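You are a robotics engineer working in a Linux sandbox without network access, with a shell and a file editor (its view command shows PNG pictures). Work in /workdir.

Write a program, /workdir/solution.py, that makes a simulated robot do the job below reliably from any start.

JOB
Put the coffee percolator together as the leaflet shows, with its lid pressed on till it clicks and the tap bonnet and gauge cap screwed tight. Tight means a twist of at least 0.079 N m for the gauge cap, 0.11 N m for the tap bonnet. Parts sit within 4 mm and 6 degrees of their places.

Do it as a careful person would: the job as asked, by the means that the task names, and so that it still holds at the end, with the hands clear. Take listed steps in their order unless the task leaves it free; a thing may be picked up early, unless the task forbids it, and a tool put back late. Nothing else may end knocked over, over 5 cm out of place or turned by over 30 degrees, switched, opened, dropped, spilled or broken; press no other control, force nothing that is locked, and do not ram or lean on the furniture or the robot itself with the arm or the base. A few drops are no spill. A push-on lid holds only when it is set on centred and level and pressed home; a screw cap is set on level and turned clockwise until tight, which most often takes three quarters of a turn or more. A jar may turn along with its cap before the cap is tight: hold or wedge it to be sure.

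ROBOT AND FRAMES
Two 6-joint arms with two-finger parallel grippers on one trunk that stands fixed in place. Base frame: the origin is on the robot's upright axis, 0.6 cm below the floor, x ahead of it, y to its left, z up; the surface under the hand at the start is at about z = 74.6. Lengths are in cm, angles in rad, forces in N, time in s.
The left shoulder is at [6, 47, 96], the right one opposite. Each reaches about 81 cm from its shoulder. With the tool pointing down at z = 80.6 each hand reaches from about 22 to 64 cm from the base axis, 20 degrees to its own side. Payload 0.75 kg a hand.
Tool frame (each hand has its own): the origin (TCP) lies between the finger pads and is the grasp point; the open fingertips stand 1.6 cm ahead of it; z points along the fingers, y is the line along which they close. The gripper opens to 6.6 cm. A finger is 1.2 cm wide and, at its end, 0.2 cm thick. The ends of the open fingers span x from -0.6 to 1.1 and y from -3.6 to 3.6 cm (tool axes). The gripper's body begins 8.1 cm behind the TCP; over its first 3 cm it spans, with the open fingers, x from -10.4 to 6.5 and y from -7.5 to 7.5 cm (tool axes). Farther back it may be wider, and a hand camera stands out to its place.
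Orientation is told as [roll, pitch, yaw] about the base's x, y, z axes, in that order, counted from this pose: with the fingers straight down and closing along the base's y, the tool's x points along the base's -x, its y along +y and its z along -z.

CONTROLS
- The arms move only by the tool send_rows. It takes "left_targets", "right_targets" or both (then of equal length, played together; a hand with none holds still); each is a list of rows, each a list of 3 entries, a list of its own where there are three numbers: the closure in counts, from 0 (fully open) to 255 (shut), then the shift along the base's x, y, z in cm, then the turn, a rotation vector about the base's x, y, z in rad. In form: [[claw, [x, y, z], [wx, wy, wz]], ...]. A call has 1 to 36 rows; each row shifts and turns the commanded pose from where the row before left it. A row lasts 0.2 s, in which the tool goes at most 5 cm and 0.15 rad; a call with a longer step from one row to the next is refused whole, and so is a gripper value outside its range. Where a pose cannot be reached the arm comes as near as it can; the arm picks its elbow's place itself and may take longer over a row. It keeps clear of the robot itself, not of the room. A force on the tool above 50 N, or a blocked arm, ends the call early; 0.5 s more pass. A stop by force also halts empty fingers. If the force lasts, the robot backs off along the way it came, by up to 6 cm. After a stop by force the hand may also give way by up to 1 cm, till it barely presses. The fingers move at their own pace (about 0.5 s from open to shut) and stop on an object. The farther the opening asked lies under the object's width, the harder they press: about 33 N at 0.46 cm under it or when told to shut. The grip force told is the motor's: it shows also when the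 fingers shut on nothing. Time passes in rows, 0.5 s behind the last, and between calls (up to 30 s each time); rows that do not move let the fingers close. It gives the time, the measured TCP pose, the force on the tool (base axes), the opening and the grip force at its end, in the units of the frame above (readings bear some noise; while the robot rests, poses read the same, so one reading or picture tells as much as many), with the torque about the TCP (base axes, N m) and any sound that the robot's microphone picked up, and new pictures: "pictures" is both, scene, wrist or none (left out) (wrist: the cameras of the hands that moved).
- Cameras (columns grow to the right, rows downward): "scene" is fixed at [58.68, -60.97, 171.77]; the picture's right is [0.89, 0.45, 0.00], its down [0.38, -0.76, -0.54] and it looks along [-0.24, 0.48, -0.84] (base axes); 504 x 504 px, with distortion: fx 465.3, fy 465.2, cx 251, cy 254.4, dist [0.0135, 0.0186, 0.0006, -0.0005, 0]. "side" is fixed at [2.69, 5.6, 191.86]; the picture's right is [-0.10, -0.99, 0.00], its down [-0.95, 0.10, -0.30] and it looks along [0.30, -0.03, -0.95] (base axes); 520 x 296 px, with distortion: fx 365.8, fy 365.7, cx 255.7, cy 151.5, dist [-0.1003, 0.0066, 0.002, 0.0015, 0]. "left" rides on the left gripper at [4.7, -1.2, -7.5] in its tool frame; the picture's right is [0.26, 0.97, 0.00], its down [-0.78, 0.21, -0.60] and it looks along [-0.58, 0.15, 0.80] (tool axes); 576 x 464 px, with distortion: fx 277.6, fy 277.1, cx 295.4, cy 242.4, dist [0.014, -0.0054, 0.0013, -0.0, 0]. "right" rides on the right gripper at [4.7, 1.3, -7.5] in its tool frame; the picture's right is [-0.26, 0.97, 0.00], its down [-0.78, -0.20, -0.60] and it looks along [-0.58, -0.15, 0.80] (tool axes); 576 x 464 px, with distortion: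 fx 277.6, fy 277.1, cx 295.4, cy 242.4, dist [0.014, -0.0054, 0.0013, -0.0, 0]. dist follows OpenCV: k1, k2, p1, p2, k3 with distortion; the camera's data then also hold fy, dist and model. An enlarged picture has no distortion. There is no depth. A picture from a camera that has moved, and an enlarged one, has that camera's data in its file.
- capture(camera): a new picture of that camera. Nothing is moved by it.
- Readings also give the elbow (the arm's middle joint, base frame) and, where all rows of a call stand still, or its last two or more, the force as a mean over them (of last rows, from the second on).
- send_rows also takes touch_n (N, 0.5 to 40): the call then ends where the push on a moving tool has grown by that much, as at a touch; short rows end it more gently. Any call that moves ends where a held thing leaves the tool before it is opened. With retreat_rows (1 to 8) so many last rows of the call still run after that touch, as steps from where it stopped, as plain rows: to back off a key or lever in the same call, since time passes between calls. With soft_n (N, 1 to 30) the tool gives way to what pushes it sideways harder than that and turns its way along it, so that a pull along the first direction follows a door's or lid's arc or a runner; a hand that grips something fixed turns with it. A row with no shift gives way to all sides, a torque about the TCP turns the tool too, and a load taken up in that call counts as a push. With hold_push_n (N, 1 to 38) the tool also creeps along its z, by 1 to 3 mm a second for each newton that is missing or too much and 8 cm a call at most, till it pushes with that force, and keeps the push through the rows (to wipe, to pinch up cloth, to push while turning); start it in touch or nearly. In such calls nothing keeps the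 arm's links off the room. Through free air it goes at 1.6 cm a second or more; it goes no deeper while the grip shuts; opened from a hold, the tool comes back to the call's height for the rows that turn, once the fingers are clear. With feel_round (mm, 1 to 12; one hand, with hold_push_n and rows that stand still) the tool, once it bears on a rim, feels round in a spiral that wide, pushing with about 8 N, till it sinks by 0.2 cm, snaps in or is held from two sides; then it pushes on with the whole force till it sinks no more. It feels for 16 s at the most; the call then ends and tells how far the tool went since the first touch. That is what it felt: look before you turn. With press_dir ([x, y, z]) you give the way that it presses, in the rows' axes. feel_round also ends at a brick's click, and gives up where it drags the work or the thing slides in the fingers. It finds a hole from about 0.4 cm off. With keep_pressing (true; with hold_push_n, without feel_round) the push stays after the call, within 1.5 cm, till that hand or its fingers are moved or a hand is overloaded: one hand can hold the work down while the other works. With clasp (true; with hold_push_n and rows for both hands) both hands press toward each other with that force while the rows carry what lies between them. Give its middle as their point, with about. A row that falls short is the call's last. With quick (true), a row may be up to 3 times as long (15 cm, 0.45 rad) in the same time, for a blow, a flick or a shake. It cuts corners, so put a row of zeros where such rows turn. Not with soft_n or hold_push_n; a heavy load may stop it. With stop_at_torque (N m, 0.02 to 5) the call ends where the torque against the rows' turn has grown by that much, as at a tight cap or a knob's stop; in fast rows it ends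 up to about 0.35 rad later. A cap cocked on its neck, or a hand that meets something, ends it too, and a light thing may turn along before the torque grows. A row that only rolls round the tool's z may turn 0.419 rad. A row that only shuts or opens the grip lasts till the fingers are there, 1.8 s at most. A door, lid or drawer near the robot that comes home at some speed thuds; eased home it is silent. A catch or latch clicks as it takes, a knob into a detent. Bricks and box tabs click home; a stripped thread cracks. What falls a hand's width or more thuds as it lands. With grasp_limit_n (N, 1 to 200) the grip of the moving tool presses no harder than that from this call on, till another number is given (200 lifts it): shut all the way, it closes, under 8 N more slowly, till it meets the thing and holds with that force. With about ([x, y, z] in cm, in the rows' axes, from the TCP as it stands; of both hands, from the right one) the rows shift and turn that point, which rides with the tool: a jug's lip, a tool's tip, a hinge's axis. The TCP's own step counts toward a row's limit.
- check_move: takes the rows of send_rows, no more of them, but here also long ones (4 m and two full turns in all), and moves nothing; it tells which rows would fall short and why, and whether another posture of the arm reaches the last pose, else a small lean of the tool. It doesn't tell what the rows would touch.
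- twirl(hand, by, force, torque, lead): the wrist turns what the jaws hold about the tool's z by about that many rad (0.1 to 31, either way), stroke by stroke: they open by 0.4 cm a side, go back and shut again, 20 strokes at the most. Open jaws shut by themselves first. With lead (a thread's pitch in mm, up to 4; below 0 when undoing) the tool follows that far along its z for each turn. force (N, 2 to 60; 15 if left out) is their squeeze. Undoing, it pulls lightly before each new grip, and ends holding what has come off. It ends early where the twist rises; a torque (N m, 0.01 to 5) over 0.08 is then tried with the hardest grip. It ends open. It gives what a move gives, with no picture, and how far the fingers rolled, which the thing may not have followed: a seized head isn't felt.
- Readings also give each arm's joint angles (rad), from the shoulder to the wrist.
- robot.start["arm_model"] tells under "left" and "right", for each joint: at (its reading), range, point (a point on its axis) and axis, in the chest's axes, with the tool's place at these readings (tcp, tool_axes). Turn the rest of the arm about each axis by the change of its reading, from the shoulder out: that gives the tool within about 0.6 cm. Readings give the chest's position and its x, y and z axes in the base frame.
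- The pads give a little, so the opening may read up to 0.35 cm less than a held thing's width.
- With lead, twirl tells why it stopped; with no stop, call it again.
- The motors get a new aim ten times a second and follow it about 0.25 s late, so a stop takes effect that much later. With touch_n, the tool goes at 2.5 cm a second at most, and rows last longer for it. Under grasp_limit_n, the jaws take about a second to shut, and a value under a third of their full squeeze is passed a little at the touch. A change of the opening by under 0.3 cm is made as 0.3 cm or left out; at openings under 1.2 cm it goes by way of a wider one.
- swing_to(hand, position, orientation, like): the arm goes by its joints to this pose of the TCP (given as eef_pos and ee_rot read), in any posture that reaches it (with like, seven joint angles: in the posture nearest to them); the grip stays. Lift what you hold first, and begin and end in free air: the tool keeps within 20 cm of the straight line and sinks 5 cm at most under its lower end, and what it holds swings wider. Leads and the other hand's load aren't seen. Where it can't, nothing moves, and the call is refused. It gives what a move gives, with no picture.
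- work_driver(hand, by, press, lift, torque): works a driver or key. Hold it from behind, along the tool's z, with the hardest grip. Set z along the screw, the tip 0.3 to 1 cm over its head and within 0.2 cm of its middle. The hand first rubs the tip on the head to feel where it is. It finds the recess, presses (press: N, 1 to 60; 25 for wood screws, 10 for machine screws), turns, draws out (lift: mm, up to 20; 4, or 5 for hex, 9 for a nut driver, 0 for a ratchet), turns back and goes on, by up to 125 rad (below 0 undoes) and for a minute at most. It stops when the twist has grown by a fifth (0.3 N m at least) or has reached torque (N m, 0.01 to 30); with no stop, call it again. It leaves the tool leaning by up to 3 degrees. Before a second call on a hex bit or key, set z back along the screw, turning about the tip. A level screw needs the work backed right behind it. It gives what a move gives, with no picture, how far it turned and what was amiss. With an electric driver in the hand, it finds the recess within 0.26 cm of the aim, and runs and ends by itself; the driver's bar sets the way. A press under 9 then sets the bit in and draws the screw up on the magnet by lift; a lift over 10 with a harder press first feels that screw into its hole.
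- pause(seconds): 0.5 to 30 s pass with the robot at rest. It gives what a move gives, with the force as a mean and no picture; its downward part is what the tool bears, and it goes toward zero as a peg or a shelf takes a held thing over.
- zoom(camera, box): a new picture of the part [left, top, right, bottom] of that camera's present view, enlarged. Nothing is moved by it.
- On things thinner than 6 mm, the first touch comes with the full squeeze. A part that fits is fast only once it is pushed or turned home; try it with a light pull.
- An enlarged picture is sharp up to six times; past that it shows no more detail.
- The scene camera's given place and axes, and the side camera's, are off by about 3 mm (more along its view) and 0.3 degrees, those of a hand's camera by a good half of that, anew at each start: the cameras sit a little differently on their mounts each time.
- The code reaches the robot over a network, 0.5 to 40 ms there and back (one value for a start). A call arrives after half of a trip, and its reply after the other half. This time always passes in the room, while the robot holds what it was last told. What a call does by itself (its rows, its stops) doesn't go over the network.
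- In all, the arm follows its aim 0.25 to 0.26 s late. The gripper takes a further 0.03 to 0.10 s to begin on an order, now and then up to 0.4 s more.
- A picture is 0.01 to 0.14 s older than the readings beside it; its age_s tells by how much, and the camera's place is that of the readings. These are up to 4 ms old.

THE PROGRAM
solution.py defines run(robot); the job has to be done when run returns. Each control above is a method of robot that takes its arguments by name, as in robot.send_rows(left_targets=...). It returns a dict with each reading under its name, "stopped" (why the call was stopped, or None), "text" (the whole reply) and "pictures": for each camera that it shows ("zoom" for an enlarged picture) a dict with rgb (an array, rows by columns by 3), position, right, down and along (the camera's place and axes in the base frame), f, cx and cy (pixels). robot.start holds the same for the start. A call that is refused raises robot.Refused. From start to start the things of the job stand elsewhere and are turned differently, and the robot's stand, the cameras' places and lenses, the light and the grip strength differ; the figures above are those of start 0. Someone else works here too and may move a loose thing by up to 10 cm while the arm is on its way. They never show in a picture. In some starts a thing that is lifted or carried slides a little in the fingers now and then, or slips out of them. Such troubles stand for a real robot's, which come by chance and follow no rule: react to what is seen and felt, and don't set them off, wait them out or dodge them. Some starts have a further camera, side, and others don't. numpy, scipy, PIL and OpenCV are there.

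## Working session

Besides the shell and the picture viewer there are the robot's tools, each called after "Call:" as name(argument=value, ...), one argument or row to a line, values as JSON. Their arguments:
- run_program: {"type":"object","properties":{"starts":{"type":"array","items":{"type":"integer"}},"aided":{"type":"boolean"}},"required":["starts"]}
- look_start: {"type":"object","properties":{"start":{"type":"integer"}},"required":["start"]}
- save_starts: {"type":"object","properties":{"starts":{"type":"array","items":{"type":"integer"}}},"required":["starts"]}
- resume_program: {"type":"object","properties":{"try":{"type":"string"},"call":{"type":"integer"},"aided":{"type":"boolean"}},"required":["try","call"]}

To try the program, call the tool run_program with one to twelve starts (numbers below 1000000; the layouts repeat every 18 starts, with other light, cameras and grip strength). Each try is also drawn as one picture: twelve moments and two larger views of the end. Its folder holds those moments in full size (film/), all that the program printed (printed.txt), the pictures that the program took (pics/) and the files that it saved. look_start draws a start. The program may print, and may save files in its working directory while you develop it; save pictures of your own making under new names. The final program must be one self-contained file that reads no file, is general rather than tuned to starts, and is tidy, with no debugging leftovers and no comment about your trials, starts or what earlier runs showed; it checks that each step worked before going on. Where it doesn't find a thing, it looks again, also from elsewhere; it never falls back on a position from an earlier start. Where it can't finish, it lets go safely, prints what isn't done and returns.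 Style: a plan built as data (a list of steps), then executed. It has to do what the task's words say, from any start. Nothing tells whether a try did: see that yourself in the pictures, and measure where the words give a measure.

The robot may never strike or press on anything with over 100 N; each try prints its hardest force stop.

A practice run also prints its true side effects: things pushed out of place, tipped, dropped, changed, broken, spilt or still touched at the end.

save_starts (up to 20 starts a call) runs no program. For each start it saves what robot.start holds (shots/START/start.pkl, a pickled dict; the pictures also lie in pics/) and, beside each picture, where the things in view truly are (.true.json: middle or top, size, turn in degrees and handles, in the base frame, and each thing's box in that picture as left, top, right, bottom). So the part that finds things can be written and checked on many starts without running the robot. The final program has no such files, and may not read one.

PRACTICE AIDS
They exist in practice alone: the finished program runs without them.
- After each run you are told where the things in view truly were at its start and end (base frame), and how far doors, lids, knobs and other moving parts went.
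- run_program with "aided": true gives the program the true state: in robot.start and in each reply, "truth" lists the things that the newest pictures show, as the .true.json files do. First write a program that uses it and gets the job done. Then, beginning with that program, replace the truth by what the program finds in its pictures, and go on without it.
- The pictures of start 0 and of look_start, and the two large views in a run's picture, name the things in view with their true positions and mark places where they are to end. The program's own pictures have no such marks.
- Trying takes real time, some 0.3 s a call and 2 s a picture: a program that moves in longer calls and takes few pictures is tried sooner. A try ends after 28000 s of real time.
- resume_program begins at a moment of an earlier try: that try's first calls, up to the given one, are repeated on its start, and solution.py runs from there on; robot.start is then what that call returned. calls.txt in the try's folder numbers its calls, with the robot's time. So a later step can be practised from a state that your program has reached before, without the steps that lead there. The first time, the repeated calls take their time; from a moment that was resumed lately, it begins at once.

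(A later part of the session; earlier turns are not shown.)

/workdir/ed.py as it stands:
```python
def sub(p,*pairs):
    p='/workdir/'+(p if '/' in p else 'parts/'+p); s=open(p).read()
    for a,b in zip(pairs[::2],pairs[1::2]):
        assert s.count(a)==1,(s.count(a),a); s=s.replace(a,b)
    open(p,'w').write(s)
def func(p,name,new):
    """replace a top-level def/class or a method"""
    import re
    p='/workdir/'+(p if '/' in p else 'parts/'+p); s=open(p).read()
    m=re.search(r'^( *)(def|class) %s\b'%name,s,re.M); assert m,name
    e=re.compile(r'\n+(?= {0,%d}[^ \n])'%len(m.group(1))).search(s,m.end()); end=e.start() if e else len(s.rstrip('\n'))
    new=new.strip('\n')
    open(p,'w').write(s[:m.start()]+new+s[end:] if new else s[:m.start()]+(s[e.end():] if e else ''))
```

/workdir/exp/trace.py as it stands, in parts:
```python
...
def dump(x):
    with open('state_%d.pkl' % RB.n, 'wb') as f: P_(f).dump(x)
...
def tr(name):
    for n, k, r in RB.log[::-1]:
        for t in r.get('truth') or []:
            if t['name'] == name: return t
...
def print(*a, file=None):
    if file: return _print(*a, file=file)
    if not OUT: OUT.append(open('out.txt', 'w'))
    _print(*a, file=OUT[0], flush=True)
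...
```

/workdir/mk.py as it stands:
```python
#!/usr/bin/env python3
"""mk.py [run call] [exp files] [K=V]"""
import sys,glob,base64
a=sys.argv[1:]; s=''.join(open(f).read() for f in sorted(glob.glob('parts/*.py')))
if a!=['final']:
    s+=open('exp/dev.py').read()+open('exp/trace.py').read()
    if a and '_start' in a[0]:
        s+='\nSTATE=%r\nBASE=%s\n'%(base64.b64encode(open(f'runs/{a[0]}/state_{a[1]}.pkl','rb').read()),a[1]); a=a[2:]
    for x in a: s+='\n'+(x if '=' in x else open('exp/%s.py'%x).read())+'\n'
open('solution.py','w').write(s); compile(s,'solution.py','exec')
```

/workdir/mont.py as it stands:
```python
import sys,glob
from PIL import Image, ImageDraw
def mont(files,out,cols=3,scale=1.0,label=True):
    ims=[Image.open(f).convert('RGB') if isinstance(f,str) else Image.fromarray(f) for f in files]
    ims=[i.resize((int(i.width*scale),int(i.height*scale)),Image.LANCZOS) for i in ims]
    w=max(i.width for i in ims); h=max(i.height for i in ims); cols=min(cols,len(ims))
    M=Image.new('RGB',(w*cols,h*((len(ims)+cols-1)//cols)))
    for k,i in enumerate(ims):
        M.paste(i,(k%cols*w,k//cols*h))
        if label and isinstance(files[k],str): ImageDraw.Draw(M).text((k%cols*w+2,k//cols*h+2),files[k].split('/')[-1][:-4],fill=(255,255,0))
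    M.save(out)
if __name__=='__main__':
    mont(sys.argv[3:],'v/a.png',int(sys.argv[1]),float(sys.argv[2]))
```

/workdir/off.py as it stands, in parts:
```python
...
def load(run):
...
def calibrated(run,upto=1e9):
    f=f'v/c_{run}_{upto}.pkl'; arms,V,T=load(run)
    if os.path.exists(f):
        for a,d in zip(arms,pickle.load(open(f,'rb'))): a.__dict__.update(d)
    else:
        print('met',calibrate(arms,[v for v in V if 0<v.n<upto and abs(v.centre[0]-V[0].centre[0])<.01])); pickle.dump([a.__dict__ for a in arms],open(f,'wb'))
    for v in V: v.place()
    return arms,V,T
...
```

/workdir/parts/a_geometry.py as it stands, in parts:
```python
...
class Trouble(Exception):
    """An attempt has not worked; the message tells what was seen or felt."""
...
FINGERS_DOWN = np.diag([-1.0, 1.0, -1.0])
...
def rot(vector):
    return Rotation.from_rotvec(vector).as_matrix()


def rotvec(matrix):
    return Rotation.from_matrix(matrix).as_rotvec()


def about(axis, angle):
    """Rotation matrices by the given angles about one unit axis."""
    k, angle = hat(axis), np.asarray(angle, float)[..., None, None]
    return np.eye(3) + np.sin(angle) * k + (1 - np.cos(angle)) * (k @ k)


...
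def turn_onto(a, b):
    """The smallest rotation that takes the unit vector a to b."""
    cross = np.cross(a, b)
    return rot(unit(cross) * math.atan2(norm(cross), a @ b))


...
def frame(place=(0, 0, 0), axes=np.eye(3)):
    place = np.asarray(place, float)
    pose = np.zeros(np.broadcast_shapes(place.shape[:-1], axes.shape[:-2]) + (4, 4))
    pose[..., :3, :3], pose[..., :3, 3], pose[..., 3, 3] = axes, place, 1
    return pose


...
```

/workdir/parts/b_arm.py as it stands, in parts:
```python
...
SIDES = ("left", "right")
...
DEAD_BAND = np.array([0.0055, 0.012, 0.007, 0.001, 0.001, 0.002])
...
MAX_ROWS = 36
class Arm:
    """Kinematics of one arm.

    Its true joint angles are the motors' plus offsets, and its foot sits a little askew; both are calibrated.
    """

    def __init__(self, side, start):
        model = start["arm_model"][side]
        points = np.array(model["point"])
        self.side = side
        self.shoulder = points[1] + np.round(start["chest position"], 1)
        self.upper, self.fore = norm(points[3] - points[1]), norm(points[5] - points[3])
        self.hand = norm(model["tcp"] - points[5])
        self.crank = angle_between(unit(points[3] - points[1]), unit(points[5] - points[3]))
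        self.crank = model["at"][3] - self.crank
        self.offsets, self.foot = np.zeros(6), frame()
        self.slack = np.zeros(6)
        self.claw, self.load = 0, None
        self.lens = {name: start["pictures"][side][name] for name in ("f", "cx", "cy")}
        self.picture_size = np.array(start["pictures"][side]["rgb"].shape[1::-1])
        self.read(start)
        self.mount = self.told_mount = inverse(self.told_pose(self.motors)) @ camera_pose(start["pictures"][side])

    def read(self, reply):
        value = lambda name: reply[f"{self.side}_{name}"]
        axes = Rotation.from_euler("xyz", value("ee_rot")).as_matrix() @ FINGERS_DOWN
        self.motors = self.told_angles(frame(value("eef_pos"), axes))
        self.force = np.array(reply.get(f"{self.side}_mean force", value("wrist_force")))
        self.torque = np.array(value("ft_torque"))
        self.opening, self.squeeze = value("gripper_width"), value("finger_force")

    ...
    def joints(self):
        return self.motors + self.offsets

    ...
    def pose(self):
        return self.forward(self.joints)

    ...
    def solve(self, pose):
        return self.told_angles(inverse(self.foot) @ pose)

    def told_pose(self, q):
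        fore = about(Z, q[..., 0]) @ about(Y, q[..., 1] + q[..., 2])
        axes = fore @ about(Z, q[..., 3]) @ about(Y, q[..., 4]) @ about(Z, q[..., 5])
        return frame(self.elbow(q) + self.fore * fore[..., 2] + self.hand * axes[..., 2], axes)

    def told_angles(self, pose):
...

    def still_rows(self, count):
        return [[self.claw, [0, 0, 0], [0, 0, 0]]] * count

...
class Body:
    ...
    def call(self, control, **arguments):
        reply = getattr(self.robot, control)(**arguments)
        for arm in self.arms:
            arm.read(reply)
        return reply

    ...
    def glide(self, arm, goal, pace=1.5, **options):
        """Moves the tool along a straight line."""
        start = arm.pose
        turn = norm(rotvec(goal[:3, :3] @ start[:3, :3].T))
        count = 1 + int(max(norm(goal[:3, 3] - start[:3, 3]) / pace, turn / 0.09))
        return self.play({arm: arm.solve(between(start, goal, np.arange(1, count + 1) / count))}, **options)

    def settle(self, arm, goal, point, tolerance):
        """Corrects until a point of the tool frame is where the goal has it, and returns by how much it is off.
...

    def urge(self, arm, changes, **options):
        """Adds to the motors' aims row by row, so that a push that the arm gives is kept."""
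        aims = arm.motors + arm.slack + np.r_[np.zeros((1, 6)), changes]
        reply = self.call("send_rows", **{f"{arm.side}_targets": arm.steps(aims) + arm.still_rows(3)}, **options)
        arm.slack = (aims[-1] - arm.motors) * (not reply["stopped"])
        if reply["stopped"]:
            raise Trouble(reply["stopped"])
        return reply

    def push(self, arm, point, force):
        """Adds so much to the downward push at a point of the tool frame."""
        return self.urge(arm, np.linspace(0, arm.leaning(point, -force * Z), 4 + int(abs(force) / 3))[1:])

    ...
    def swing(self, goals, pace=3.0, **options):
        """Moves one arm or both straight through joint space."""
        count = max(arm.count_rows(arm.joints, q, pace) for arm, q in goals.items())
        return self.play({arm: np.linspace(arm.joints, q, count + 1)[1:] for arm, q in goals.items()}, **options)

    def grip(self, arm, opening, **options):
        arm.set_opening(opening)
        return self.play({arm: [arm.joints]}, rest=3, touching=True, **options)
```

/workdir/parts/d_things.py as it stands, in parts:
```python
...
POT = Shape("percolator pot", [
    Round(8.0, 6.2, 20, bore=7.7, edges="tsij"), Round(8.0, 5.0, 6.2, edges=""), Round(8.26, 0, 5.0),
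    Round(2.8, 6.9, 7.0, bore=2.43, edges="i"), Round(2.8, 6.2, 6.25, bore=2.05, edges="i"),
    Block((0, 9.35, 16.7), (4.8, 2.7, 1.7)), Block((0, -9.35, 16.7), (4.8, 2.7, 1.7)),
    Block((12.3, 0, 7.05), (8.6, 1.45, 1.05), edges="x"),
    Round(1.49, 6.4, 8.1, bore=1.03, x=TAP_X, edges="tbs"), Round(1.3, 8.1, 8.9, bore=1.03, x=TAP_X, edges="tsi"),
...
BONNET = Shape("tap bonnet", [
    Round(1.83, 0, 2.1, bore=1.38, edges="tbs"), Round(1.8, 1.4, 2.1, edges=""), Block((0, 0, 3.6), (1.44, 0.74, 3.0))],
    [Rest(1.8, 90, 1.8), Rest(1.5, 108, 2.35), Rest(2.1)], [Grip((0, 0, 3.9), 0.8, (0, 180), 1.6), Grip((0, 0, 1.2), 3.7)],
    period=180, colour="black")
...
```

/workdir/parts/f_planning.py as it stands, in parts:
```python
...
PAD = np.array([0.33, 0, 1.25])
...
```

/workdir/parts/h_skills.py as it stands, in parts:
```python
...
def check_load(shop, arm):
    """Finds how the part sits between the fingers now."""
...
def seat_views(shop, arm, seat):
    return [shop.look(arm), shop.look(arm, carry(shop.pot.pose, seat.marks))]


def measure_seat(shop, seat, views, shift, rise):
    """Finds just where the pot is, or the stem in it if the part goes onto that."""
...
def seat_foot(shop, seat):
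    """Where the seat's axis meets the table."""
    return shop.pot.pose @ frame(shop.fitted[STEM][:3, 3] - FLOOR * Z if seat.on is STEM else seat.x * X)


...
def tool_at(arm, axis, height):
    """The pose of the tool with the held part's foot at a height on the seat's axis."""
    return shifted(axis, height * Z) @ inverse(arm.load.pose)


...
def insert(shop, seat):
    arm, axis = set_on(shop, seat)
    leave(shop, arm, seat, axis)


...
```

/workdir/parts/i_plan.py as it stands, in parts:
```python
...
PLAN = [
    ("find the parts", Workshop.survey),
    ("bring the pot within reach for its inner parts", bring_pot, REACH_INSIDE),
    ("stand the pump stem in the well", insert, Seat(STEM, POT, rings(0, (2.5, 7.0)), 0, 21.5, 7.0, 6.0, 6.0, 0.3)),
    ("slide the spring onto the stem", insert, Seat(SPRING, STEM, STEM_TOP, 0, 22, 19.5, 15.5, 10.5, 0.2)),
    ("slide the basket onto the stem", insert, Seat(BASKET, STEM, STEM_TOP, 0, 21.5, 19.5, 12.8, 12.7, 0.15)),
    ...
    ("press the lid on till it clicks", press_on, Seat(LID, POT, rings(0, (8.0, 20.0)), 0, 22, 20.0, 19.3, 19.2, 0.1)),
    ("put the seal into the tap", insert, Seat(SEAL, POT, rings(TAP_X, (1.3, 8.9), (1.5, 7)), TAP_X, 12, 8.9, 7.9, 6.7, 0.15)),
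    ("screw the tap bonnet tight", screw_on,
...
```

Call:
resume_program(
  try="023_start0",
  call=344,
  aided=true,
)

```text
start 0: the program ran to its end; ended at 652 s after 45 calls; force stops 0; side effects: perc bonnet is still touched; picture: runs/024_start0/film.png
truly, at the start (base frame, cm): percolator pot middle [49.8, -0.7, 84.6], turned -96.0 degrees; pump stem middle [35.6, 30.5, 81.4], turned -108.0 degrees; stem spring middle [29.3, 10.7, 75.7], turned 29.0 degrees; coffee basket middle [44.0, 19.8, 76.9], turned -177.0 degrees; water spreader middle [46.3, 34.0, 75.3], turned 74.0 degrees; gauge tube middle [48.0, -38.4, 80.3], turned -93.0 degrees; tap seal middle [38.3, -42.0, 75.7], turned 46.0 degrees; percolator lid middle [43.1, -22.9, 76.9], turned 88.0 degrees; gauge cap middle [43.0, -47.7, 75.7], turned 136.0 degrees; tap bonnet middle [33.1, -36.0, 76.4], turned -12.0 degrees; tube holder middle [48.0, -38.4, 76.1], turned -93.0 degrees; leaflet middle [62.1, -37.5, 87.9], turned 88.0 degrees; leaflet middle [65.6, 36.4, 87.9], turned -92.0 degrees
truly, at the end (base frame, cm): percolator pot middle [36.7, -0.3, 84.6], turned -80.0 degrees; gauge tube middle [48.0, -38.4, 80.3], turned -93.0 degrees; tap seal middle [24.5, -2.5, 83.7], turned -107.0 degrees; percolator lid middle [41.7, 0.6, 96.1], turned -169.0 degrees; gauge cap middle [43.0, -47.7, 75.7], turned 136.0 degrees; tap bonnet middle [24.5, -2.4, 85.7], turned -99.0 degrees; tube holder middle [48.0, -38.4, 76.1], turned -93.0 degrees
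```

```bash
cd /workdir && ./o
```

```text
 #345 send_rows right hand out of reach, approached as far as the arm can: row 24 (row 24: joint 6 at its end (1 is at the shoulder); short by 0.1 cm and 0.07 rad)
 #345 glide main miss [0.27 -0.66 -0.37] turn [-2.87 1.09 33.54] F [0.1 0.8 -1.4] in pot [17.38 0.7 11.63]
[1.17 0.49 1.34 -0.02 1.34 3. ]
 #347 fit check_pot pot share 0.42 n 252 d [-0.01 0.04 0. ] turn [0. 0. -0.03]
 #348 send_rows right hand out of reach, approached as far as the arm can: row 1 (row 1: joint 6 at its end (1 is at the shoulder); short by 0.2 cm and 0.087 rad)
 #349 send_rows right hand out of reach, approached as far as the arm can: row 1 (row 1: joint 6 at its end (1 is at the shoulder); short by 0.2 cm and 0.087 rad)
 #350 send_rows right hand out of reach, approached as far as the arm can: row 1 (row 1: joint 6 at its end (1 is at the shoulder); short by 0.1 cm and 0.087 rad)
 #354 settle tol 0.150 in 7: [-0.04 -0.05 -0.23]
 #356 settle tol 0.120 in 2: [-0.1 -0.02 -0.06]
 #358 settle tol 0.080 in 2: [0.04 -0.02 0.14]
 true [24.6, -2.7, 85.8] -138.0 0 [83.2, 88.4] -79.0 0 twist 0.028 q6 -2.693 slack 0.002
 #360 urge push F [0.61 0.71 7.38] T [-0.04 0.17 0. ] in pot [17.47 -0.02 9.49] lag [-0.34 -0.16 -0.86]
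 true [24.6, -2.6, 85.8] -139.0 0 [83.2, 88.4] -79.0 0 twist -0.006 q6 -2.689 slack -0.002
 #362 urge main F [-0.39 -1.33 4.31] T [-0.01 0.21 0.06] in pot [17.42 0.07 9.5 ] lag [-0.37 -0.09 -0.86]
 true [24.6, -2.6, 85.8] -161.0 0 [83.2, 88.4] -79.0 0 twist 0.056 q6 -2.286 slack -0.005
 #364 urge main F [0.38 -0.67 2.22] T [-0.07 0.09 0.04] in pot [17.4 0.18 9.47] lag [-0.37 -0.02 -0.84]
 true [24.6, -2.7, 85.8] 176.0 0 [83.2, 88.4] -79.0 0 twist 0.037 q6 -1.878 slack -0.012
 #366 urge main F [-0.86 -2.79 3.43] T [0.14 0.18 0.03] in pot [17.42 0.26 9.45] lag [-0.36 0.04 -0.82]
 true [24.6, -2.7, 85.8] 153.0 0 [83.2, 88.4] -79.0 0 twist 0.037 q6 -1.475 slack -0.015
 #368 urge main F [-0.98 -2.85 3.84] T [0.18 0.04 0.02] in pot [17.46 0.35 9.44] lag [-0.32 0.07 -0.8 ]
 true [24.6, -2.7, 85.8] 130.0 0 [83.1, 88.4] -79.0 0 twist 0.029 q6 -1.073 slack -0.017
 #370 urge main F [-0.29 -3.62 2.83] T [0.21 0.02 0.07] in pot [17.53 0.4 9.44] lag [-0.26 0.09 -0.8 ]
 true [24.6, -2.7, 85.7] 107.0 0 [83.1, 88.3] -79.0 0 twist 0.082 q6 -0.675 slack -0.016
 #372 urge main F [-0.33 -2.77 3.51] T [0.07 0.02 0.04] in pot [17.62 0.41 9.43] lag [-0.2 0.07 -0.79]
 true [24.6, -2.6, 85.7] 84.0 0 [83.1, 88.3] -79.0 0 twist 0.045 q6 -0.277 slack -0.014
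 #374 urge main F [-1.04 -3.22 2.94] T [0.21 -0.1 0.03] in pot [17.69 0.38 9.42] lag [-0.17 0.04 -0.78]
 true [24.6, -2.6, 85.7] 61.0 0 [83.1, 88.3] -79.0 0 twist 0.042 q6 0.110 slack -0.000
 #376 urge main F [-0.12 -1.52 4.16] T [-0.09 0.11 0.04] in pot [17.74 0.35 9.4 ] lag [-0.14 0.01 -0.76]
 true [24.6, -2.6, 85.7] 39.0 0 [83.1, 88.3] -79.0 0 twist 0.036 q6 0.500 slack 0.010
 #378 urge main F [1.02 0.21 6.07] T [-0.08 0.06 0.03] in pot [17.81 0.12 9.39] lag [-0.07 -0.17 -0.75]
 true [24.5, -2.5, 85.7] 16.0 0 [83.1, 88.3] -80.0 0 twist 0.024 q6 0.893 slack 0.016
 #380 urge main F [0.45 1.51 7.64] T [0.05 0.13 0.04] in pot [17.86 -0.08 9.36] lag [-0.03 -0.33 -0.71]
 true [24.5, -2.4, 85.7] -7.0 0 [83.1, 88.3] -80.0 0 twist 0.046 q6 1.283 slack 0.026
 #382 urge main F [1.12 1.54 6.72] T [0.12 0.11 0.06] in pot [17.87 -0.18 9.35] lag [-0.01 -0.4 -0.71]
 true [24.5, -2.4, 85.6] -30.0 0 [83.0, 88.3] -80.0 0 twist 0.071 q6 1.684 slack 0.026
 #384 urge main F [0.15 1.53 7.77] T [0.16 0.05 0.01] in pot [17.76 -0.24 9.36] lag [-0.11 -0.42 -0.72]
 true [24.5, -2.4, 85.7] -54.0 0 [83.1, 88.3] -80.0 0 twist 0.024 q6 2.088 slack 0.021
 #386 urge main F [0.54 2.72 6.32] T [0.04 0.02 0.06] in pot [17.68 -0.25 9.34] lag [-0.19 -0.4 -0.7 ]
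 true [24.5, -2.4, 85.7] -76.0 0 [83.1, 88.3] -80.0 0 twist 0.063 q6 2.488 slack 0.022
 #388 urge main F [0.72 2.13 7.07] T [0.01 0.02 0.03] in pot [17.61 -0.25 9.32] lag [-0.23 -0.38 -0.68]
 true [24.5, -2.4, 85.7] -99.0 0 [83.1, 88.3] -80.0 0 twist 0.030 q6 2.896 slack 0.014
```

```bash
cd /workdir && cat > exp/e9.py <<'E'
BASE=389
def main(shop, step, extra):
    arm,axis=extra; seat=PLAN[step][2]; arm.read(RB.start); arm.slack*=0; foot=arm.load.pose[:3,3]
    def T():
        RB.capture(camera='right'); b=tr(BONNET.name); print('      true',b['centre'],b['yaw'],b['foot_top_z'],tr(POT.name)['yaw'],tr(POT.name)['tilt'],'twist %.3f'%(-arm.torque@arm.told_pose(arm.motors)[:3,2]),'q6 %.3f slack %.3f'%(arm.joints[5],arm.slack[5]),arm.opening)
    try:
      for s in range(3):
        shop.grip(arm,2.8); arm.slack*=0
        q=arm.joints; q[5]-=math.pi; shop.swing({arm:q},rest=2)
        goal=frame(axis[:3,3]+(8.5+3.9+1.25)*Z,turn_onto(arm.pose[:3,2],-Z)@arm.pose[:3,:3]); shop.settle(arm,goal,PAD*Z,.1)
        shop.grip(arm,0); shop.push(arm,foot,2)
        for k in range(4):
            shop.urge(arm,np.linspace(0,math.pi/4,13)[1:,None]*np.eye(6)[5],stop_at_torque=0.12); T()
    except Trouble as t:
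        print(t); T()
        for k in range(14):
            shop.urge(arm,np.linspace(0,.05,3)[1:,None]*np.eye(6)[5]); T()
E
./mk.py 023_start0 344 e9
```

```text
(no output)
```

Call:
resume_program(
  try="024_start0",
  call=389,
  aided=true,
)

```text
start 0: the program ran to its end; ended at 751 s after 53 calls; force stops 0; side effects: perc bonnet is still touched; picture: runs/025_start0/film.png
truly, at the start (base frame, cm): percolator pot middle [49.8, -0.7, 84.6], turned -96.0 degrees; pump stem middle [35.6, 30.5, 81.4], turned -108.0 degrees; stem spring middle [29.3, 10.7, 75.7], turned 29.0 degrees; coffee basket middle [44.0, 19.8, 76.9], turned -177.0 degrees; water spreader middle [46.3, 34.0, 75.3], turned 74.0 degrees; gauge tube middle [48.0, -38.4, 80.3], turned -93.0 degrees; tap seal middle [38.3, -42.0, 75.7], turned 46.0 degrees; percolator lid middle [43.1, -22.9, 76.9], turned 88.0 degrees; gauge cap middle [43.0, -47.7, 75.7], turned 136.0 degrees; tap bonnet middle [33.1, -36.0, 76.4], turned -12.0 degrees; tube holder middle [48.0, -38.4, 76.1], turned -93.0 degrees; leaflet middle [62.1, -37.5, 87.9], turned 88.0 degrees; leaflet middle [65.6, 36.4, 87.9], turned -92.0 degrees
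truly, at the end (base frame, cm): percolator pot middle [36.3, -0.2, 84.8], turned -80.0 degrees; gauge tube middle [48.0, -38.4, 80.3], turned -93.0 degrees; percolator lid middle [41.6, 0.8, 96.2], turned -169.0 degrees; gauge cap middle [43.0, -47.7, 75.7], turned 136.0 degrees; tap bonnet middle [24.2, -2.4, 85.9], turned 79.0 degrees; tube holder middle [48.0, -38.4, 76.1], turned -93.0 degrees
```

```bash
cd /workdir && ./o | sed 's/ lag.*//'
```

```text
 #399 settle tol 0.100 in 8: [0.01 -0.01 -0.19]
 #401 urge push F [-0.62 0.33 -0.02] T [-0.04 0.01 -0.06] in pot [17.5 -0.05 8.26]
 #402 urge main F [-0.56 -2.69 -0.46] T [0.02 0.36 0.02] in pot [17.32 0.36 8.36]
 true [24.7, -2.9, 85.9] -145.0 [83.3, 88.5] -78.0 0 twist 0.023 q6 0.559 slack -0.008 0.68
 #404 urge main F [-1.47 -3.35 -4.92] T [0.12 0.21 0.06] in pot [17.23 0.58 8.6 ]
 true [24.9, -2.9, 86.1] 170.0 [83.4, 88.7] -78.0 1 twist 0.072 q6 1.355 slack -0.019 0.68
 #406 urge main F [-0.01 -2.53 -5.19] T [0.09 0.04 0.05] in pot [17.32 0.47 8.69]
 true [24.8, -2.7, 86.2] 125.0 [83.5, 88.8] -78.0 1 twist 0.057 q6 2.133 slack -0.012 0.68
 #408 urge main F [-0.33 -1.43 -4.87] T [0.09 0.11 0.04] in pot [17.49 0.41 8.75]
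 true [24.8, -2.6, 86.2] 80.0 [83.6, 88.9] -79.0 1 twist 0.052 q6 2.904 slack 0.002 0.68
 #417 settle tol 0.100 in 6: [-0.03 -0.06 -0.14]
 #419 urge push F [-0.24 -0.21 -0.05] T [-0.08 0.06 0.04] in pot [17.47 0.03 8.32]
 #420 urge main F [-0.73 -2.33 0.05] T [0.18 0.27 0.04] in pot [17.49 0.24 8.32]
 true [24.7, -2.7, 85.7] 34.0 [83.1, 88.3] -79.0 0 twist 0.050 q6 0.587 slack -0.018 0.68
 #422 urge main F [-1.1 -3.57 -4.92] T [0.23 0.14 0. ] in pot [17.36 0.44 8.62]
 true [24.9, -2.8, 86.0] -11.0 [83.4, 88.7] -78.0 1 twist 0.015 q6 1.370 slack -0.016 0.68
 #424 urge main F [0.36 -2.91 -5.54] T [0.13 -0.06 0.06] in pot [17.37 0.51 8.69]
 true [24.9, -2.9, 86.1] -55.0 [83.4, 88.7] -78.0 1 twist 0.065 q6 2.151 slack -0.011 0.68
 #426 urge main F [-0.46 -2.79 -5.33] T [0.18 -0.07 0.04] in pot [17.5 0.45 8.59]
 true [24.8, -2.9, 86.0] -100.0 [83.4, 88.6] -78.0 1 twist 0.052 q6 2.918 slack 0.007 0.68
 #432 settle tol 0.100 in 3: [-0.03 -0.01 -0.11]
 #434 urge push F [1.48 3.66 1.1 ] T [-0.03 0.01 0.05] in pot [17.45 -0.02 8.33]
 #435 urge main F [1.3 0.53 -0.01] T [0.05 0.38 0.05] in pot [17.18 0.49 8.32]
 true [24.6, -3.1, 85.6] -146.0 [83.0, 88.2] -78.0 0 twist 0.055 q6 0.583 slack -0.017 0.68
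 #437 urge main F [0.36 -2.26 0.29] T [0.31 0.32 0.05] in pot [17.48 0.86 8.35]
 true [24.3, -3.1, 85.6] 169.0 [83.0, 88.2] -78.0 0 twist 0.079 q6 1.375 slack -0.023 0.68
 #439 urge main F [-0.34 -0.91 -3.73] T [0.2 0.07 0.08] in pot [17.8 0.53 8.62]
 true [24.2, -2.5, 85.9] 124.0 [83.3, 88.5] -79.0 1 twist 0.098 q6 2.159 slack -0.022 0.68
 #441 urge main F [-0.74 -2.32 -3.94] T [0.29 -0.12 0.01] in pot [18.24 0.37 8.65]
 true [24.2, -2.4, 85.9] 79.0 [83.3, 88.6] -80.0 1 twist 0.032 q6 2.930 slack -0.008 0.68
```

```bash
cd /workdir && cat > t11.py <<'E'
from off import *
np.set_printoptions(precision=3)
for s in sorted(os.listdir('shots'),key=int)[:18:2]:
    S=pickle.load(open(f'shots/{s}/start.pkl','rb')); print(s,S['left_eef_pos'],S['left_ee_rot'],S['right_eef_pos'],S['right_ee_rot'])
L=pickle.load(open('runs/018_start0/log.pkl','rb')); S=L[0][2]
a=Arm('left',pickle.load(open('shots/0/start.pkl','rb'))); aim=frame(np.array(S['left_eef_pos'])+.8*Z,FINGERS_DOWN); print(S['time_s'])
for n,(name,k,r) in enumerate(L):
    if 'left_targets' not in k: continue
    for c,s,t in k['left_targets']: aim=frame(aim[:3,3]+s,rot(t)@aim[:3,:3])
    a.read(r)
    if n%6==0 or r['stopped']: print(n,np.round((a.told_angles(aim)-a.motors)*1e3),a.motors.round(1),r['stopped'])
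E
python3 t11.py
```

```text
0 [33.44, 11.53, 99.82] [0.018, 0.012, -0.002] [37.64, -29.73, 103.25] [-0.008, 0.019, 0.002]
2 [33.43, 11.24, 99.43] [0.017, 0.014, -0.005] [37.73, -17.78, 99.42] [-0.015, 0.019, 0.004]
4 [36.4, 20.6, 102.45] [0.016, 0.016, 0.0] [34.09, -9.01, 99.47] [-0.019, 0.012, 0.007]
6 [27.94, 7.41, 104.36] [0.021, 0.013, -0.005] [42.7, -34.72, 101.78] [-0.009, 0.019, 0.004]
8 [34.71, 6.1, 99.68] [0.019, 0.014, -0.007] [32.34, -26.52, 109.02] [-0.014, 0.017, 0.002]
10 [32.65, 13.72, 105.38] [0.017, 0.014, -0.003] [30.6, -17.76, 106.62] [-0.018, 0.014, 0.004]
12 [39.83, 34.38, 102.11] [0.009, 0.021, -0.003] [34.13, -8.49, 102.47] [-0.019, 0.014, 0.007]
14 [30.74, 17.54, 108.96] [0.016, 0.012, -0.003] [32.77, -13.13, 104.4] [-0.017, 0.016, 0.004]
16 [34.71, 5.92, 101.96] [0.021, 0.017, -0.005] [33.8, -24.67, 109.77] [-0.012, 0.014, 0.002]
0.0
6 [-11.  -8.   5.   6.  -4. -14.] [-0.6 -0.8  2.5  0.2  1.2 -0.9] None
12 [ -1.  -3.   7.  16. -15. -23.] [-0.8 -0.1  2.1 -0.2  0.3  0.3] None
18 [ -3. -20.   3.   1. -14.   1.] [-1.   0.7  1.1  0.1  1.3  2.2] None
30 [ -6. -45.  -4.   0. -10.   0.] [-1.3  0.7  1.2  0.2  1.2  1.6] None
48 [ -4. -33. -11.  -1.  -5.   2.] [-0.8  0.1  1.4 -0.1  1.1  0.1] None
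60 [ -7. -15.  -9.  13.  -4.  -6.] [-0.9  0.5  1.3  0.1  0.8 -0.1] None
66 [ -6. -17. -10.   4. -13.  -4.] [-0.9  0.5  1.3  0.1  0.8 -0.1] None
72 [ -5. -16.   6.   4.  -5. -13.] [-0.9  0.5  1.4  0.1  0.7 -0.1] None
84 [  5. -11.  -7.   6.  -3. -11.] [-1.1  0.6  1.8  0.4  0.8 -1.8] None
90 [ -5. -26.  13.   4. -15.  -8.] [-1.   0.8  0.6  0.   1.5 -0.2] None
102 [ -7. -21.   5.   4.  -8.  -6.] [-0.9  0.7  0.8  0.   1.4 -0. ] None
108 [ -6. -51.  10.   3. -18.   3.] [-0.9  0.7  0.9  0.   1.3 -0. ] None
114 [ -4. -23.   2.   1.  -6.  -3.] [-0.9  0.7  0.9  0.   1.3 -0. ] None
120 [  3. -14. -12.   2.   1.  -6.] [-0.9  0.7  0.8  0.   1.4 -0. ] None
132 [ -2. -19.  -1.  -4.  -9.   0.] [-0.6  0.7  1.4 -0.2  1.2  2.5] None
138 [ -7. -15. -15.   6.  -2. -11.] [-1.2  0.7  0.7  0.1  1.6 -0.3] None
150 [  5. -44.  11.  -1.  -8.   4.] [-0.9  0.7  0.8  0.   1.4 -0. ] None
156 [ -8. -43.   9.   8.  -6.  -6.] [-0.9  0.7  0.9  0.   1.3 -0. ] None
179 [ -9. -32. -14.   1.   4.   1.] [-0.7  0.2  1.5  0.1  1.5 -1.2] stopped in row 16 (left hand): the held thing left the tool; the commanded pose is now the measured one
```

```bash
cd /workdir && cat > t11.py <<'E'
from off import *
for f in sorted(glob.glob('runs/*/log.pkl')):
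    L=pickle.load(open(f,'rb'))
    for n,(name,k,r) in enumerate(L):
        if r.get('stopped'):
            s='left' if 'left_targets' in k else 'right'; print(f[5:8],n,r['stopped'][:50])
            for name,k,r in L[n-1:n+3]:
                if s+'_targets' in k: print('    ',np.sum([x[1] for x in k[s+'_targets']],0),r[s+'_eef_pos'],r[s+'_ee_rot'],r[s+'_wrist_force'])
E
python3 t11.py | head -40
```

```text
Traceback (most recent call last):
  File "/workdir/t11.py", line 4, in <module>
    for n,(name,k,r) in enumerate(L):
          ^^^^^^^^^^
ValueError: not enough values to unpack (expected 3, got 2)
```

```bash
cd /workdir && sed -i "s#runs/\*/log#runs/0[12]*/log#" t11.py && python3 t11.py | head -30
```

```text
013 62 stopped in row 10 (left hand): the arm was blocked
     [-0.38  9.85 -0.78] [38.7, 32.4, 87.0] [-0.143, -0.545, -2.225] [-0.5, -0.4, 1.1]
     [ 0.79  8.14 -7.33] [39.21, 39.76, 79.92] [-0.075, -1.021, -1.838] [0.2, -0.4, -2.1]
     [-9.76 -0.51  4.24] [29.76, 39.5, 84.31] [-0.752, -0.214, -1.513] [2.5, 0.4, -1.6]
018 179 stopped in row 16 (left hand): the held thing left
     [ -9.06 -13.06  22.49] [38.45, 20.55, 102.81] [-0.004, -0.129, 0.496] [1.5, 0.0, -2.0]
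```

```bash
cd /workdir && cat > /tmp/e.py <<'E'
import sys; sys.path.insert(0,'/workdir')
from ed import *
sub('b_arm.py','''        self.read(start)
''','''        self.read(start)
        self.command = self.told_angles(frame(start[f"{side}_eef_pos"] + 0.8 * Z, FINGERS_DOWN))
''','''    Its true joint angles are the motors' plus offsets, and its foot sits a little askew; both are calibrated.
''','''    Its true joint angles are the motors' plus offsets, and its foot sits a little askew; both are calibrated.
    The motors trail their command by the arm's sag, and by the slack that friction or a push takes up.
''')
func('b_arm.py','rows','''
    def changes(self, path):
        """The changes of command that lead through true joint angles, and the lead at their end.

        The command runs ahead of each joint by the dead band of its friction.
        """
        aims, last, lead = [], self.joints, np.clip(self.slack, -DEAD_BAND, DEAD_BAND)
        for q in path:
            step = q - last
            moving = np.abs(step) > 0.002
            lead, last = np.where(moving, np.sign(step) * DEAD_BAND, lead), np.where(moving, q, last)
            aims.append(q + lead)
        return aims - self.joints - self.slack, lead
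''')
func('b_arm.py','steps','''
    def rows(self, changes, rest):
        """Rows that change the command by these angles, followed by so many that stand still."""
        poses = self.told_pose(self.command + np.r_[np.zeros((1, 6)), changes])
        shifts = np.diff(poses[:, :3, 3], axis=0)
        turns = rotvec(poses[1:, :3, :3] @ np.swapaxes(poses[:-1, :3, :3], 1, 2))
        return [[self.claw, s.tolist(), t.tolist()] for s, t in zip(shifts, turns)] + [[self.claw, [0] * 3, [0] * 3]] * rest
''')
func('b_arm.py','still_rows','')
func('b_arm.py','play','''
    def send(self, changes, rest, **options):
        """Changes the commands of arms row by row."""
        aims = {arm: arm.motors + arm.slack + angles[-1] for arm, angles in changes.items()}
        rows = {f"{arm.side}_targets": arm.rows(angles, rest) for arm, angles in changes.items()}
        reply = self.call("send_rows", **rows, **options)
        for arm, angles in changes.items():
            if reply["stopped"] or f"{arm.side} hand out of reach" in reply["text"]:
                arm.command, arm.slack = arm.motors, np.zeros(6)
            else:
                arm.command, arm.slack = arm.command + angles[-1], aims[arm] - arm.motors
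        if reply["stopped"] and not ("stop_at_torque" in options and "torque" in reply["stopped"]):
            raise Trouble(reply["stopped"])
        return reply

    def play(self, paths, rest=0, touching=False, **options):
        """Moves arms through equally long lists of true joint angles, one row for each.

        In free air, what a joint lags beyond its dead band is sag, which later moves make up for.
        """
        length = len(next(iter(paths.values())))
        for first in range(0, length, MAX_ROWS - rest):
            changes, leads, before = {}, {}, {arm: arm.motors for arm in paths}
            for arm, path in paths.items():
                changes[arm], leads[arm] = arm.changes(path[first:first + MAX_ROWS - rest])
            reply = self.send(changes, rest, **options)
            for arm, lead in () if touching else leads.items():
                sliding = (arm.motors - before[arm]) * lead > 0.004 * DEAD_BAND
                arm.slack = np.clip(arm.slack + 0.7 * sliding * (lead - arm.slack), -DEAD_BAND, DEAD_BAND)
        return reply
''')
func('b_arm.py','urge','''
    def urge(self, arm, changes, **options):
        """Adds to the motors' command row by row, so that a push that the arm gives is kept."""
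        return self.send({arm: changes}, 3, **options)
''')
sub('i_plan.py','8.9, 7.9, 6.7, 0.15','8.9, 8.1, 8.0, 0.15')
E
python3 /tmp/e.py; cat > t11.py <<'E'
from off import *
S=pickle.load(open('shots/0/start.pkl','rb')); out=[]
for side in SIDES:
    a=Arm(side,S); aim=a.told_pose(a.command)
    for run,n in (('018',163),('020',249-163),('023',344-249)):
        for name,k,r in pickle.load(open(f'runs/{run}_start0/log.pkl','rb'))[:n+1]:
            for c,s,t in k.get(side+'_targets',[]): aim=frame(aim[:3,3]+s,rot(t)@aim[:3,:3]); a.read(r)
    print((a.told_angles(aim)-a.motors)*1e3); out.append(a.told_angles(aim).tolist())
open('exp/cmd.py','w').write('CMD=%r\n'%out)
E
python3 t11.py; cat > exp/e9.py <<'E'
def main(shop, step, extra):
    for a,c in zip(shop.arms,CMD): a.command=np.array(c)
    arm,axis=extra; seat=PLAN[step][2]
    axis=axis@frame(axes=about(Z,arm.joints[5]+2.7))
    shop.swing({arm:arm.solve(tool_at(arm,axis,12))},rest=3); print(arm.joints); check_load(shop,arm); foot=arm.load.pose[:3,3]
    measure_seat(shop,seat,seat_views(shop,arm,seat),0.08,0); axis[:3,3]=seat_foot(shop,seat)[:3,3]
    for h,t in ((10.8,.15),(9.9,.12),(9.35,.08)): shop.settle(arm,tool_at(arm,axis,h),foot,t)
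    def T():
        RB.capture(camera='right'); b=tr(BONNET.name); print('      true',b['centre'],b['yaw'],b['foot_top_z'],tr(POT.name)['yaw'],tr(POT.name)['tilt'],'twist %.3f'%(-arm.torque@arm.told_pose(arm.motors)[:3,2]),'q6 %.3f slack %.3f'%(arm.joints[5],arm.slack[5]),arm.opening)
    T(); shop.glide(arm,tool_at(arm,axis,8.5),pace=.15,touching=True,rest=2); shop.push(arm,foot,2); T()
    try:
      for s in range(4):
        for k in range(2):
            r=shop.urge(arm,np.linspace(0,2.7 if s==0 else math.pi/2,25)[1:,None]*np.eye(6)[5],stop_at_torque=0.12); T()
            if r['stopped']: raise Trouble(r['stopped'])
        shop.push(arm,foot,-2); shop.grip(arm,2.8)
        q=arm.joints; q[5]-=math.pi; shop.swing({arm:q},rest=2)
        goal=frame(axis[:3,3]+(8.5+3.9+1.25)*Z,turn_onto(arm.pose[:3,2],-Z)@arm.pose[:3,:3]); shop.settle(arm,goal,PAD*Z,.12)
        shop.grip(arm,0); shop.push(arm,foot,3)
    except Trouble as t:
        for k in range(10):
            shop.urge(arm,np.linspace(0,.05,3)[1:,None]*np.eye(6)[5]); T()
    dump((shop,step,extra))
E
./mk.py 023_start0 344 cmd e9
```

```text
[  2.82 -14.09   3.     1.58   1.96  -2.92]
[ -0.62 -14.78 -13.96  -0.58   3.05   2.85]
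```

Call:
resume_program(
  try="023_start0",
  call=344,
  aided=true,
)

```text
start 0: the program ran to its end; ended at 726 s after 54 calls; force stops 0; side effects: perc bonnet is still touched; picture: runs/026_start0/film.png
truly, at the start (base frame, cm): percolator pot middle [49.8, -0.7, 84.6], turned -96.0 degrees; pump stem middle [35.6, 30.5, 81.4], turned -108.0 degrees; stem spring middle [29.3, 10.7, 75.7], turned 29.0 degrees; coffee basket middle [44.0, 19.8, 76.9], turned -177.0 degrees; water spreader middle [46.3, 34.0, 75.3], turned 74.0 degrees; gauge tube middle [48.0, -38.4, 80.3], turned -93.0 degrees; tap seal middle [38.3, -42.0, 75.7], turned 46.0 degrees; percolator lid middle [43.1, -22.9, 76.9], turned 88.0 degrees; gauge cap middle [43.0, -47.7, 75.7], turned 136.0 degrees; tap bonnet middle [33.1, -36.0, 76.4], turned -12.0 degrees; tube holder middle [48.0, -38.4, 76.1], turned -93.0 degrees; leaflet middle [62.1, -37.5, 87.9], turned 88.0 degrees; leaflet middle [65.6, 36.4, 87.9], turned -92.0 degrees
truly, at the end (base frame, cm): percolator pot middle [36.7, -0.4, 84.6], turned -78.0 degrees; gauge tube middle [48.0, -38.4, 80.3], turned -93.0 degrees; percolator lid middle [41.8, 0.6, 96.1], turned -168.0 degrees; gauge cap middle [43.0, -47.7, 75.7], turned 136.0 degrees; tap bonnet middle [24.6, -2.9, 85.4], turned 95.0 degrees; tube holder middle [48.0, -38.4, 76.1], turned -93.0 degrees
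```

```bash
cd /workdir && ./o | sed 's/ lag.*//'
```

```text
[1.17 0.46 1.37 -0.01 1.3 -2.7 ]
 #347 load at [-0.04 -0.01 1.7 ] axis [-0.01 0. -1. ]
 #349 fit check_pot pot share 0.33 n 88 d [-0.05 0.06 0. ] turn [0. 0. 0.26]
 #350 settle tol 0.150 in 1: [0.04 0.08 0.09]
 #351 settle tol 0.120 in 1: [0.09 0.07 -0. ]
 #352 settle tol 0.080 in 1: [-0.03 0.03 -0.02]
 true [24.5, -2.6, 86.4] -139.0 [83.8, 89.0] -79.0 0 twist -0.030 q6 -2.706 slack 0.002 0.68
 #354 glide main miss [0.1 0.02 0.18] turn [-0.29 -0.05 -0.37] F [0.56 -0.36 6.69] in pot [17.41 0. 8.68]
 #355 urge push F [0.65 1. 10.66] T [-0.22 0. -0.02] in pot [17.43 -0.12 8.63]
 true [24.6, -2.5, 85.7] -139.0 [83.1, 88.4] -80.0 0 twist -0.036 q6 -2.695 slack -0.005 0.68
 #357 urge main F [-0.49 -1.19 6.56] T [0.09 -0.08 0.07] in pot [17.6 -0.14 8.6 ]
 true [24.6, -2.3, 85.7] 67.0 [83.1, 88.3] -81.0 0 twist 0.077 q6 0.001 slack -0.000 0.68
 #359 urge main F [0.46 0.3 8.29] T [0.18 0. 0.05] in pot [17.54 -0.22 8.53]
 true [24.6, -2.5, 85.7] -88.0 [83.1, 88.3] -80.0 0 twist 0.063 q6 2.697 slack 0.004 0.68
 #361 urge push F [0.44 0.67 7.01] T [0.28 -0.08 0.05] in pot [17.56 -0.18 8.53]
 #365 settle tol 0.120 in 2: [-0.02 0.03 0.02]
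 #367 urge push F [1.56 2.4 1.5 ] T [-0.05 -0.03 -0.03] in pot [17.52 -0.02 8.11]
 #368 urge main F [0.84 1.01 0.08] T [0.12 -0.09 0.04] in pot [17.56 0.12 8.05]
 true [24.6, -2.7, 85.6] -177.0 [83.0, 88.2] -79.0 0 twist 0.049 q6 1.122 slack 0.010 0.68
 #370 urge main F [0.74 0.2 -0.24] T [0.06 -0.03 0.07] in pot [17.58 0.12 8.02]
 true [24.6, -2.7, 85.6] 93.0 [83.0, 88.2] -79.0 0 twist 0.074 q6 2.690 slack 0.013 0.68
 #372 urge push F [1.46 -0.16 0.09] T [0.43 -0.07 0.03] in pot [17.6 0.16 8.02]
 #375 settle tol 0.120 in 1: [0.03 -0.11 0.09]
 #377 urge push F [-1.33 -2.27 4.13] T [-0.03 -0.04 -0.01] in pot [17.49 0.06 8.13]
 #378 urge main F [0.38 -1.64 2.39] T [0.02 0. 0.06] in pot [17.46 -0.06 8.08]
 true [24.6, -2.5, 85.5] 4.0 [82.9, 88.2] -80.0 0 twist 0.061 q6 1.106 slack 0.011 0.68
 #380 urge main F [-0.29 -0.22 5.84] T [-0.04 -0.03 0.06] in pot [17.54 -0.28 8.04]
 true [24.5, -2.3, 85.5] -86.0 [82.9, 88.1] -81.0 0 twist 0.058 q6 2.673 slack 0.015 0.68
 #382 urge push F [-0.59 -0.85 3.32] T [0.14 -0.13 0.02] in pot [17.55 -0.27 8.04]
 #386 settle tol 0.120 in 2: [0. -0.03 0.01]
 #388 urge push F [-0.69 -1.18 6.16] T [0.08 -0.05 0. ] in pot [17.49 0.05 8.03]
 #389 urge main F [-1.53 0.28 5.87] T [0.12 -0.06 0.04] in pot [17.84 -0.23 8.01]
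 true [24.6, -2.4, 85.5] -175.0 [82.9, 88.1] -80.0 0 twist 0.049 q6 1.086 slack 0.011 0.68
 #391 urge main F [0.04 1.51 7.3 ] T [0.15 -0.04 0.06] in pot [17.53 -0.14 7.95]
 true [24.6, -2.8, 85.4] 95.0 [82.8, 88.0] -79.0 0 twist 0.072 q6 2.651 slack 0.017 0.68
 #393 urge push F [-0.3 0.47 4.9 ] T [0.36 -0.08 0.06] in pot [17.55 -0.1 7.95]
 #396 settle tol 0.120 in 1: [-0. 0.07 -0.05]
 #398 urge push F [0.36 -0.45 0.11] T [0.11 -0.08 -0.04] in pot [17.51 0.01 8.03]
```

```bash
cd /workdir && cat > exp/e9.py <<'E'
def main(shop, step, extra):
    arm,axis=extra; seat=PLAN[step][2]; foot=arm.load.pose[:3,3]
    def T():
        RB.capture(camera='right'); b=tr(BONNET.name); print('      true',b['centre'],b['yaw'],b['foot_top_z'],tr(POT.name)['yaw'],tr(POT.name)['tilt'],'twist %.3f'%(-arm.torque@arm.told_pose(arm.motors)[:3,2]),'q6 %.3f slack %.3f'%(arm.joints[5],arm.slack[5]),arm.opening)
    try:
      for s in range(4):
        r=shop.urge(arm,np.linspace(0,math.pi,33)[1:,None]*np.eye(6)[5],stop_at_torque=0.12); T()
        if r['stopped']: raise Trouble(r['stopped'])
        shop.push(arm,foot,-2); shop.grip(arm,2.8)
        q=arm.joints; q[5]-=math.pi; shop.swing({arm:q},rest=2)
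        goal=frame(axis[:3,3]+(8.3+3.9+1.25)*Z,turn_onto(arm.pose[:3,2],-Z)@arm.pose[:3,:3]); shop.settle(arm,goal,PAD*Z,.12)
        shop.grip(arm,0); shop.push(arm,foot,2)
    except Trouble as t:
        print(t)
        for k in range(12):
            shop.urge(arm,np.linspace(0,.04,3)[1:,None]*np.eye(6)[5]); T()
    dump((shop,step,extra))
E
./mk.py 026_start0 398 e9
```

```text
(no output)
```

Call:
resume_program(
  try="026_start0",
  call=398,
  aided=true,
)

```text
start 0: the program ran to its end; ended at 774 s after 34 calls; force stops 0; side effects: perc bonnet is still touched; picture: runs/027_start0/film.png
truly, at the start (base frame, cm): percolator pot middle [49.8, -0.7, 84.6], turned -96.0 degrees; pump stem middle [35.6, 30.5, 81.4], turned -108.0 degrees; stem spring middle [29.3, 10.7, 75.7], turned 29.0 degrees; coffee basket middle [44.0, 19.8, 76.9], turned -177.0 degrees; water spreader middle [46.3, 34.0, 75.3], turned 74.0 degrees; gauge tube middle [48.0, -38.4, 80.3], turned -93.0 degrees; tap seal middle [38.3, -42.0, 75.7], turned 46.0 degrees; percolator lid middle [43.1, -22.9, 76.9], turned 88.0 degrees; gauge cap middle [43.0, -47.7, 75.7], turned 136.0 degrees; tap bonnet middle [33.1, -36.0, 76.4], turned -12.0 degrees; tube holder middle [48.0, -38.4, 76.1], turned -93.0 degrees; leaflet middle [62.1, -37.5, 87.9], turned 88.0 degrees; leaflet middle [65.6, 36.4, 87.9], turned -92.0 degrees
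truly, at the end (base frame, cm): percolator pot middle [36.6, -0.7, 84.6], turned -83.0 degrees; gauge tube middle [48.0, -38.4, 80.3], turned -93.0 degrees; percolator lid middle [41.7, 0.0, 96.1], turned -172.0 degrees; gauge cap middle [43.0, -47.7, 75.7], turned 136.0 degrees; tap bonnet middle [24.4, -2.3, 85.3], turned -142.0 degrees; tube holder middle [48.0, -38.4, 76.1], turned -93.0 degrees
```

```bash
cd /workdir && ./o | sed 's/ lag.*//; s/ T .*in pot//'
```

```text
 #399 urge main F [-0.31 0.05 0.04] [17.6 0.02 8.05]
 true [24.6, -2.5, 85.4] -85.0 [82.8, 88.0] -79.0 0 twist 0.031 q6 2.645 slack 0.009 0.68
 #401 urge push F [-0.17 -0.39 0.23] [17.6 0.07 8.05]
 #404 settle tol 0.120 in 1: [-0.08 0.03 0.13]
 #406 urge push F [0.37 -1.03 5.63] [17.53 -0.07 7.98]
 #407 send_rows stopped in row 11 (right hand): the torque grew by the amount asked; the commanded pose is now the measured one
 #407 urge main F [0.3 0.7 5.1] [17.53 -0.11 7.92]
 true [24.5, -2.5, 85.3] -138.0 [82.7, 87.9] -79.0 0 twist -0.123 q6 0.457 slack 0.000 0.68
stopped in row 11 (right hand): the torque grew by the amount asked; the commanded pose is now the measured one
 #409 urge main F [0.78 2.23 3.48] [17.52 -0.15 7.92]
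 true [24.5, -2.4, 85.3] -139.0 [82.7, 87.9] -79.0 0 twist 0.236 q6 0.469 slack 0.028 0.68
 #411 urge main F [1.1 3.16 2.99] [17.5 -0.2 7.93]
 true [24.5, -2.4, 85.3] -139.0 [82.7, 87.9] -80.0 0 twist 0.473 q6 0.506 slack 0.030 0.68
 #413 urge main F [0. 1.16 -1.32] [17.6 -0.25 7.92]
 true [24.4, -2.3, 85.3] -141.0 [82.7, 87.9] -81.0 0 twist 0.608 q6 0.549 slack 0.028 0.72
 #415 urge main F [0.82 0.96 -1.75] [17.64 -0.27 7.94]
 true [24.4, -2.3, 85.3] -142.0 [82.7, 87.9] -82.0 0 twist 0.523 q6 0.580 slack 0.036 0.72
 #417 urge main F [-0.15 1.85 -0.91] [17.62 -0.31 7.94]
 true [24.4, -2.2, 85.3] -142.0 [82.7, 87.9] -82.0 0 twist 0.569 q6 0.627 slack 0.029 0.79
 #419 urge main F [-0.34 1.52 -2.63] [17.64 -0.29 7.94]
 true [24.4, -2.3, 85.3] -142.0 [82.7, 87.9] -82.0 0 twist 0.571 q6 0.661 slack 0.035 0.83
 #421 urge main F [-0.86 0.29 -2.65] [17.67 -0.22 7.94]
 true [24.3, -2.3, 85.3] -142.0 [82.7, 87.9] -82.0 0 twist 0.589 q6 0.707 slack 0.029 0.86
 #423 urge main F [-0.21 0.44 -3.02] [17.72 -0.18 7.94]
 true [24.4, -2.3, 85.3] -142.0 [82.7, 87.9] -82.0 0 twist 0.541 q6 0.752 slack 0.025 0.9
 #425 urge main F [0.13 2.36 -1.76] [17.68 -0.3 7.95]
 true [24.4, -2.2, 85.3] -142.0 [82.7, 87.9] -83.0 0 twist 0.565 q6 0.790 slack 0.027 0.94
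 #427 urge main F [-0.8 0.79 -1.81] [17.72 -0.23 7.95]
 true [24.4, -2.3, 85.3] -142.0 [82.7, 87.9] -83.0 0 twist 0.531 q6 0.827 slack 0.029 0.97
 #429 urge main F [-0.25 1.46 -1.46] [17.72 -0.22 7.94]
 true [24.4, -2.3, 85.3] -142.0 [82.7, 87.9] -83.0 0 twist 0.565 q6 0.873 slack 0.024 1.01
 #431 urge main F [-0.12 0.18 -2.39] [17.75 -0.22 7.94]
 true [24.4, -2.3, 85.3] -142.0 [82.7, 87.9] -83.0 0 twist 0.614 q6 0.905 slack 0.031 1.04
```

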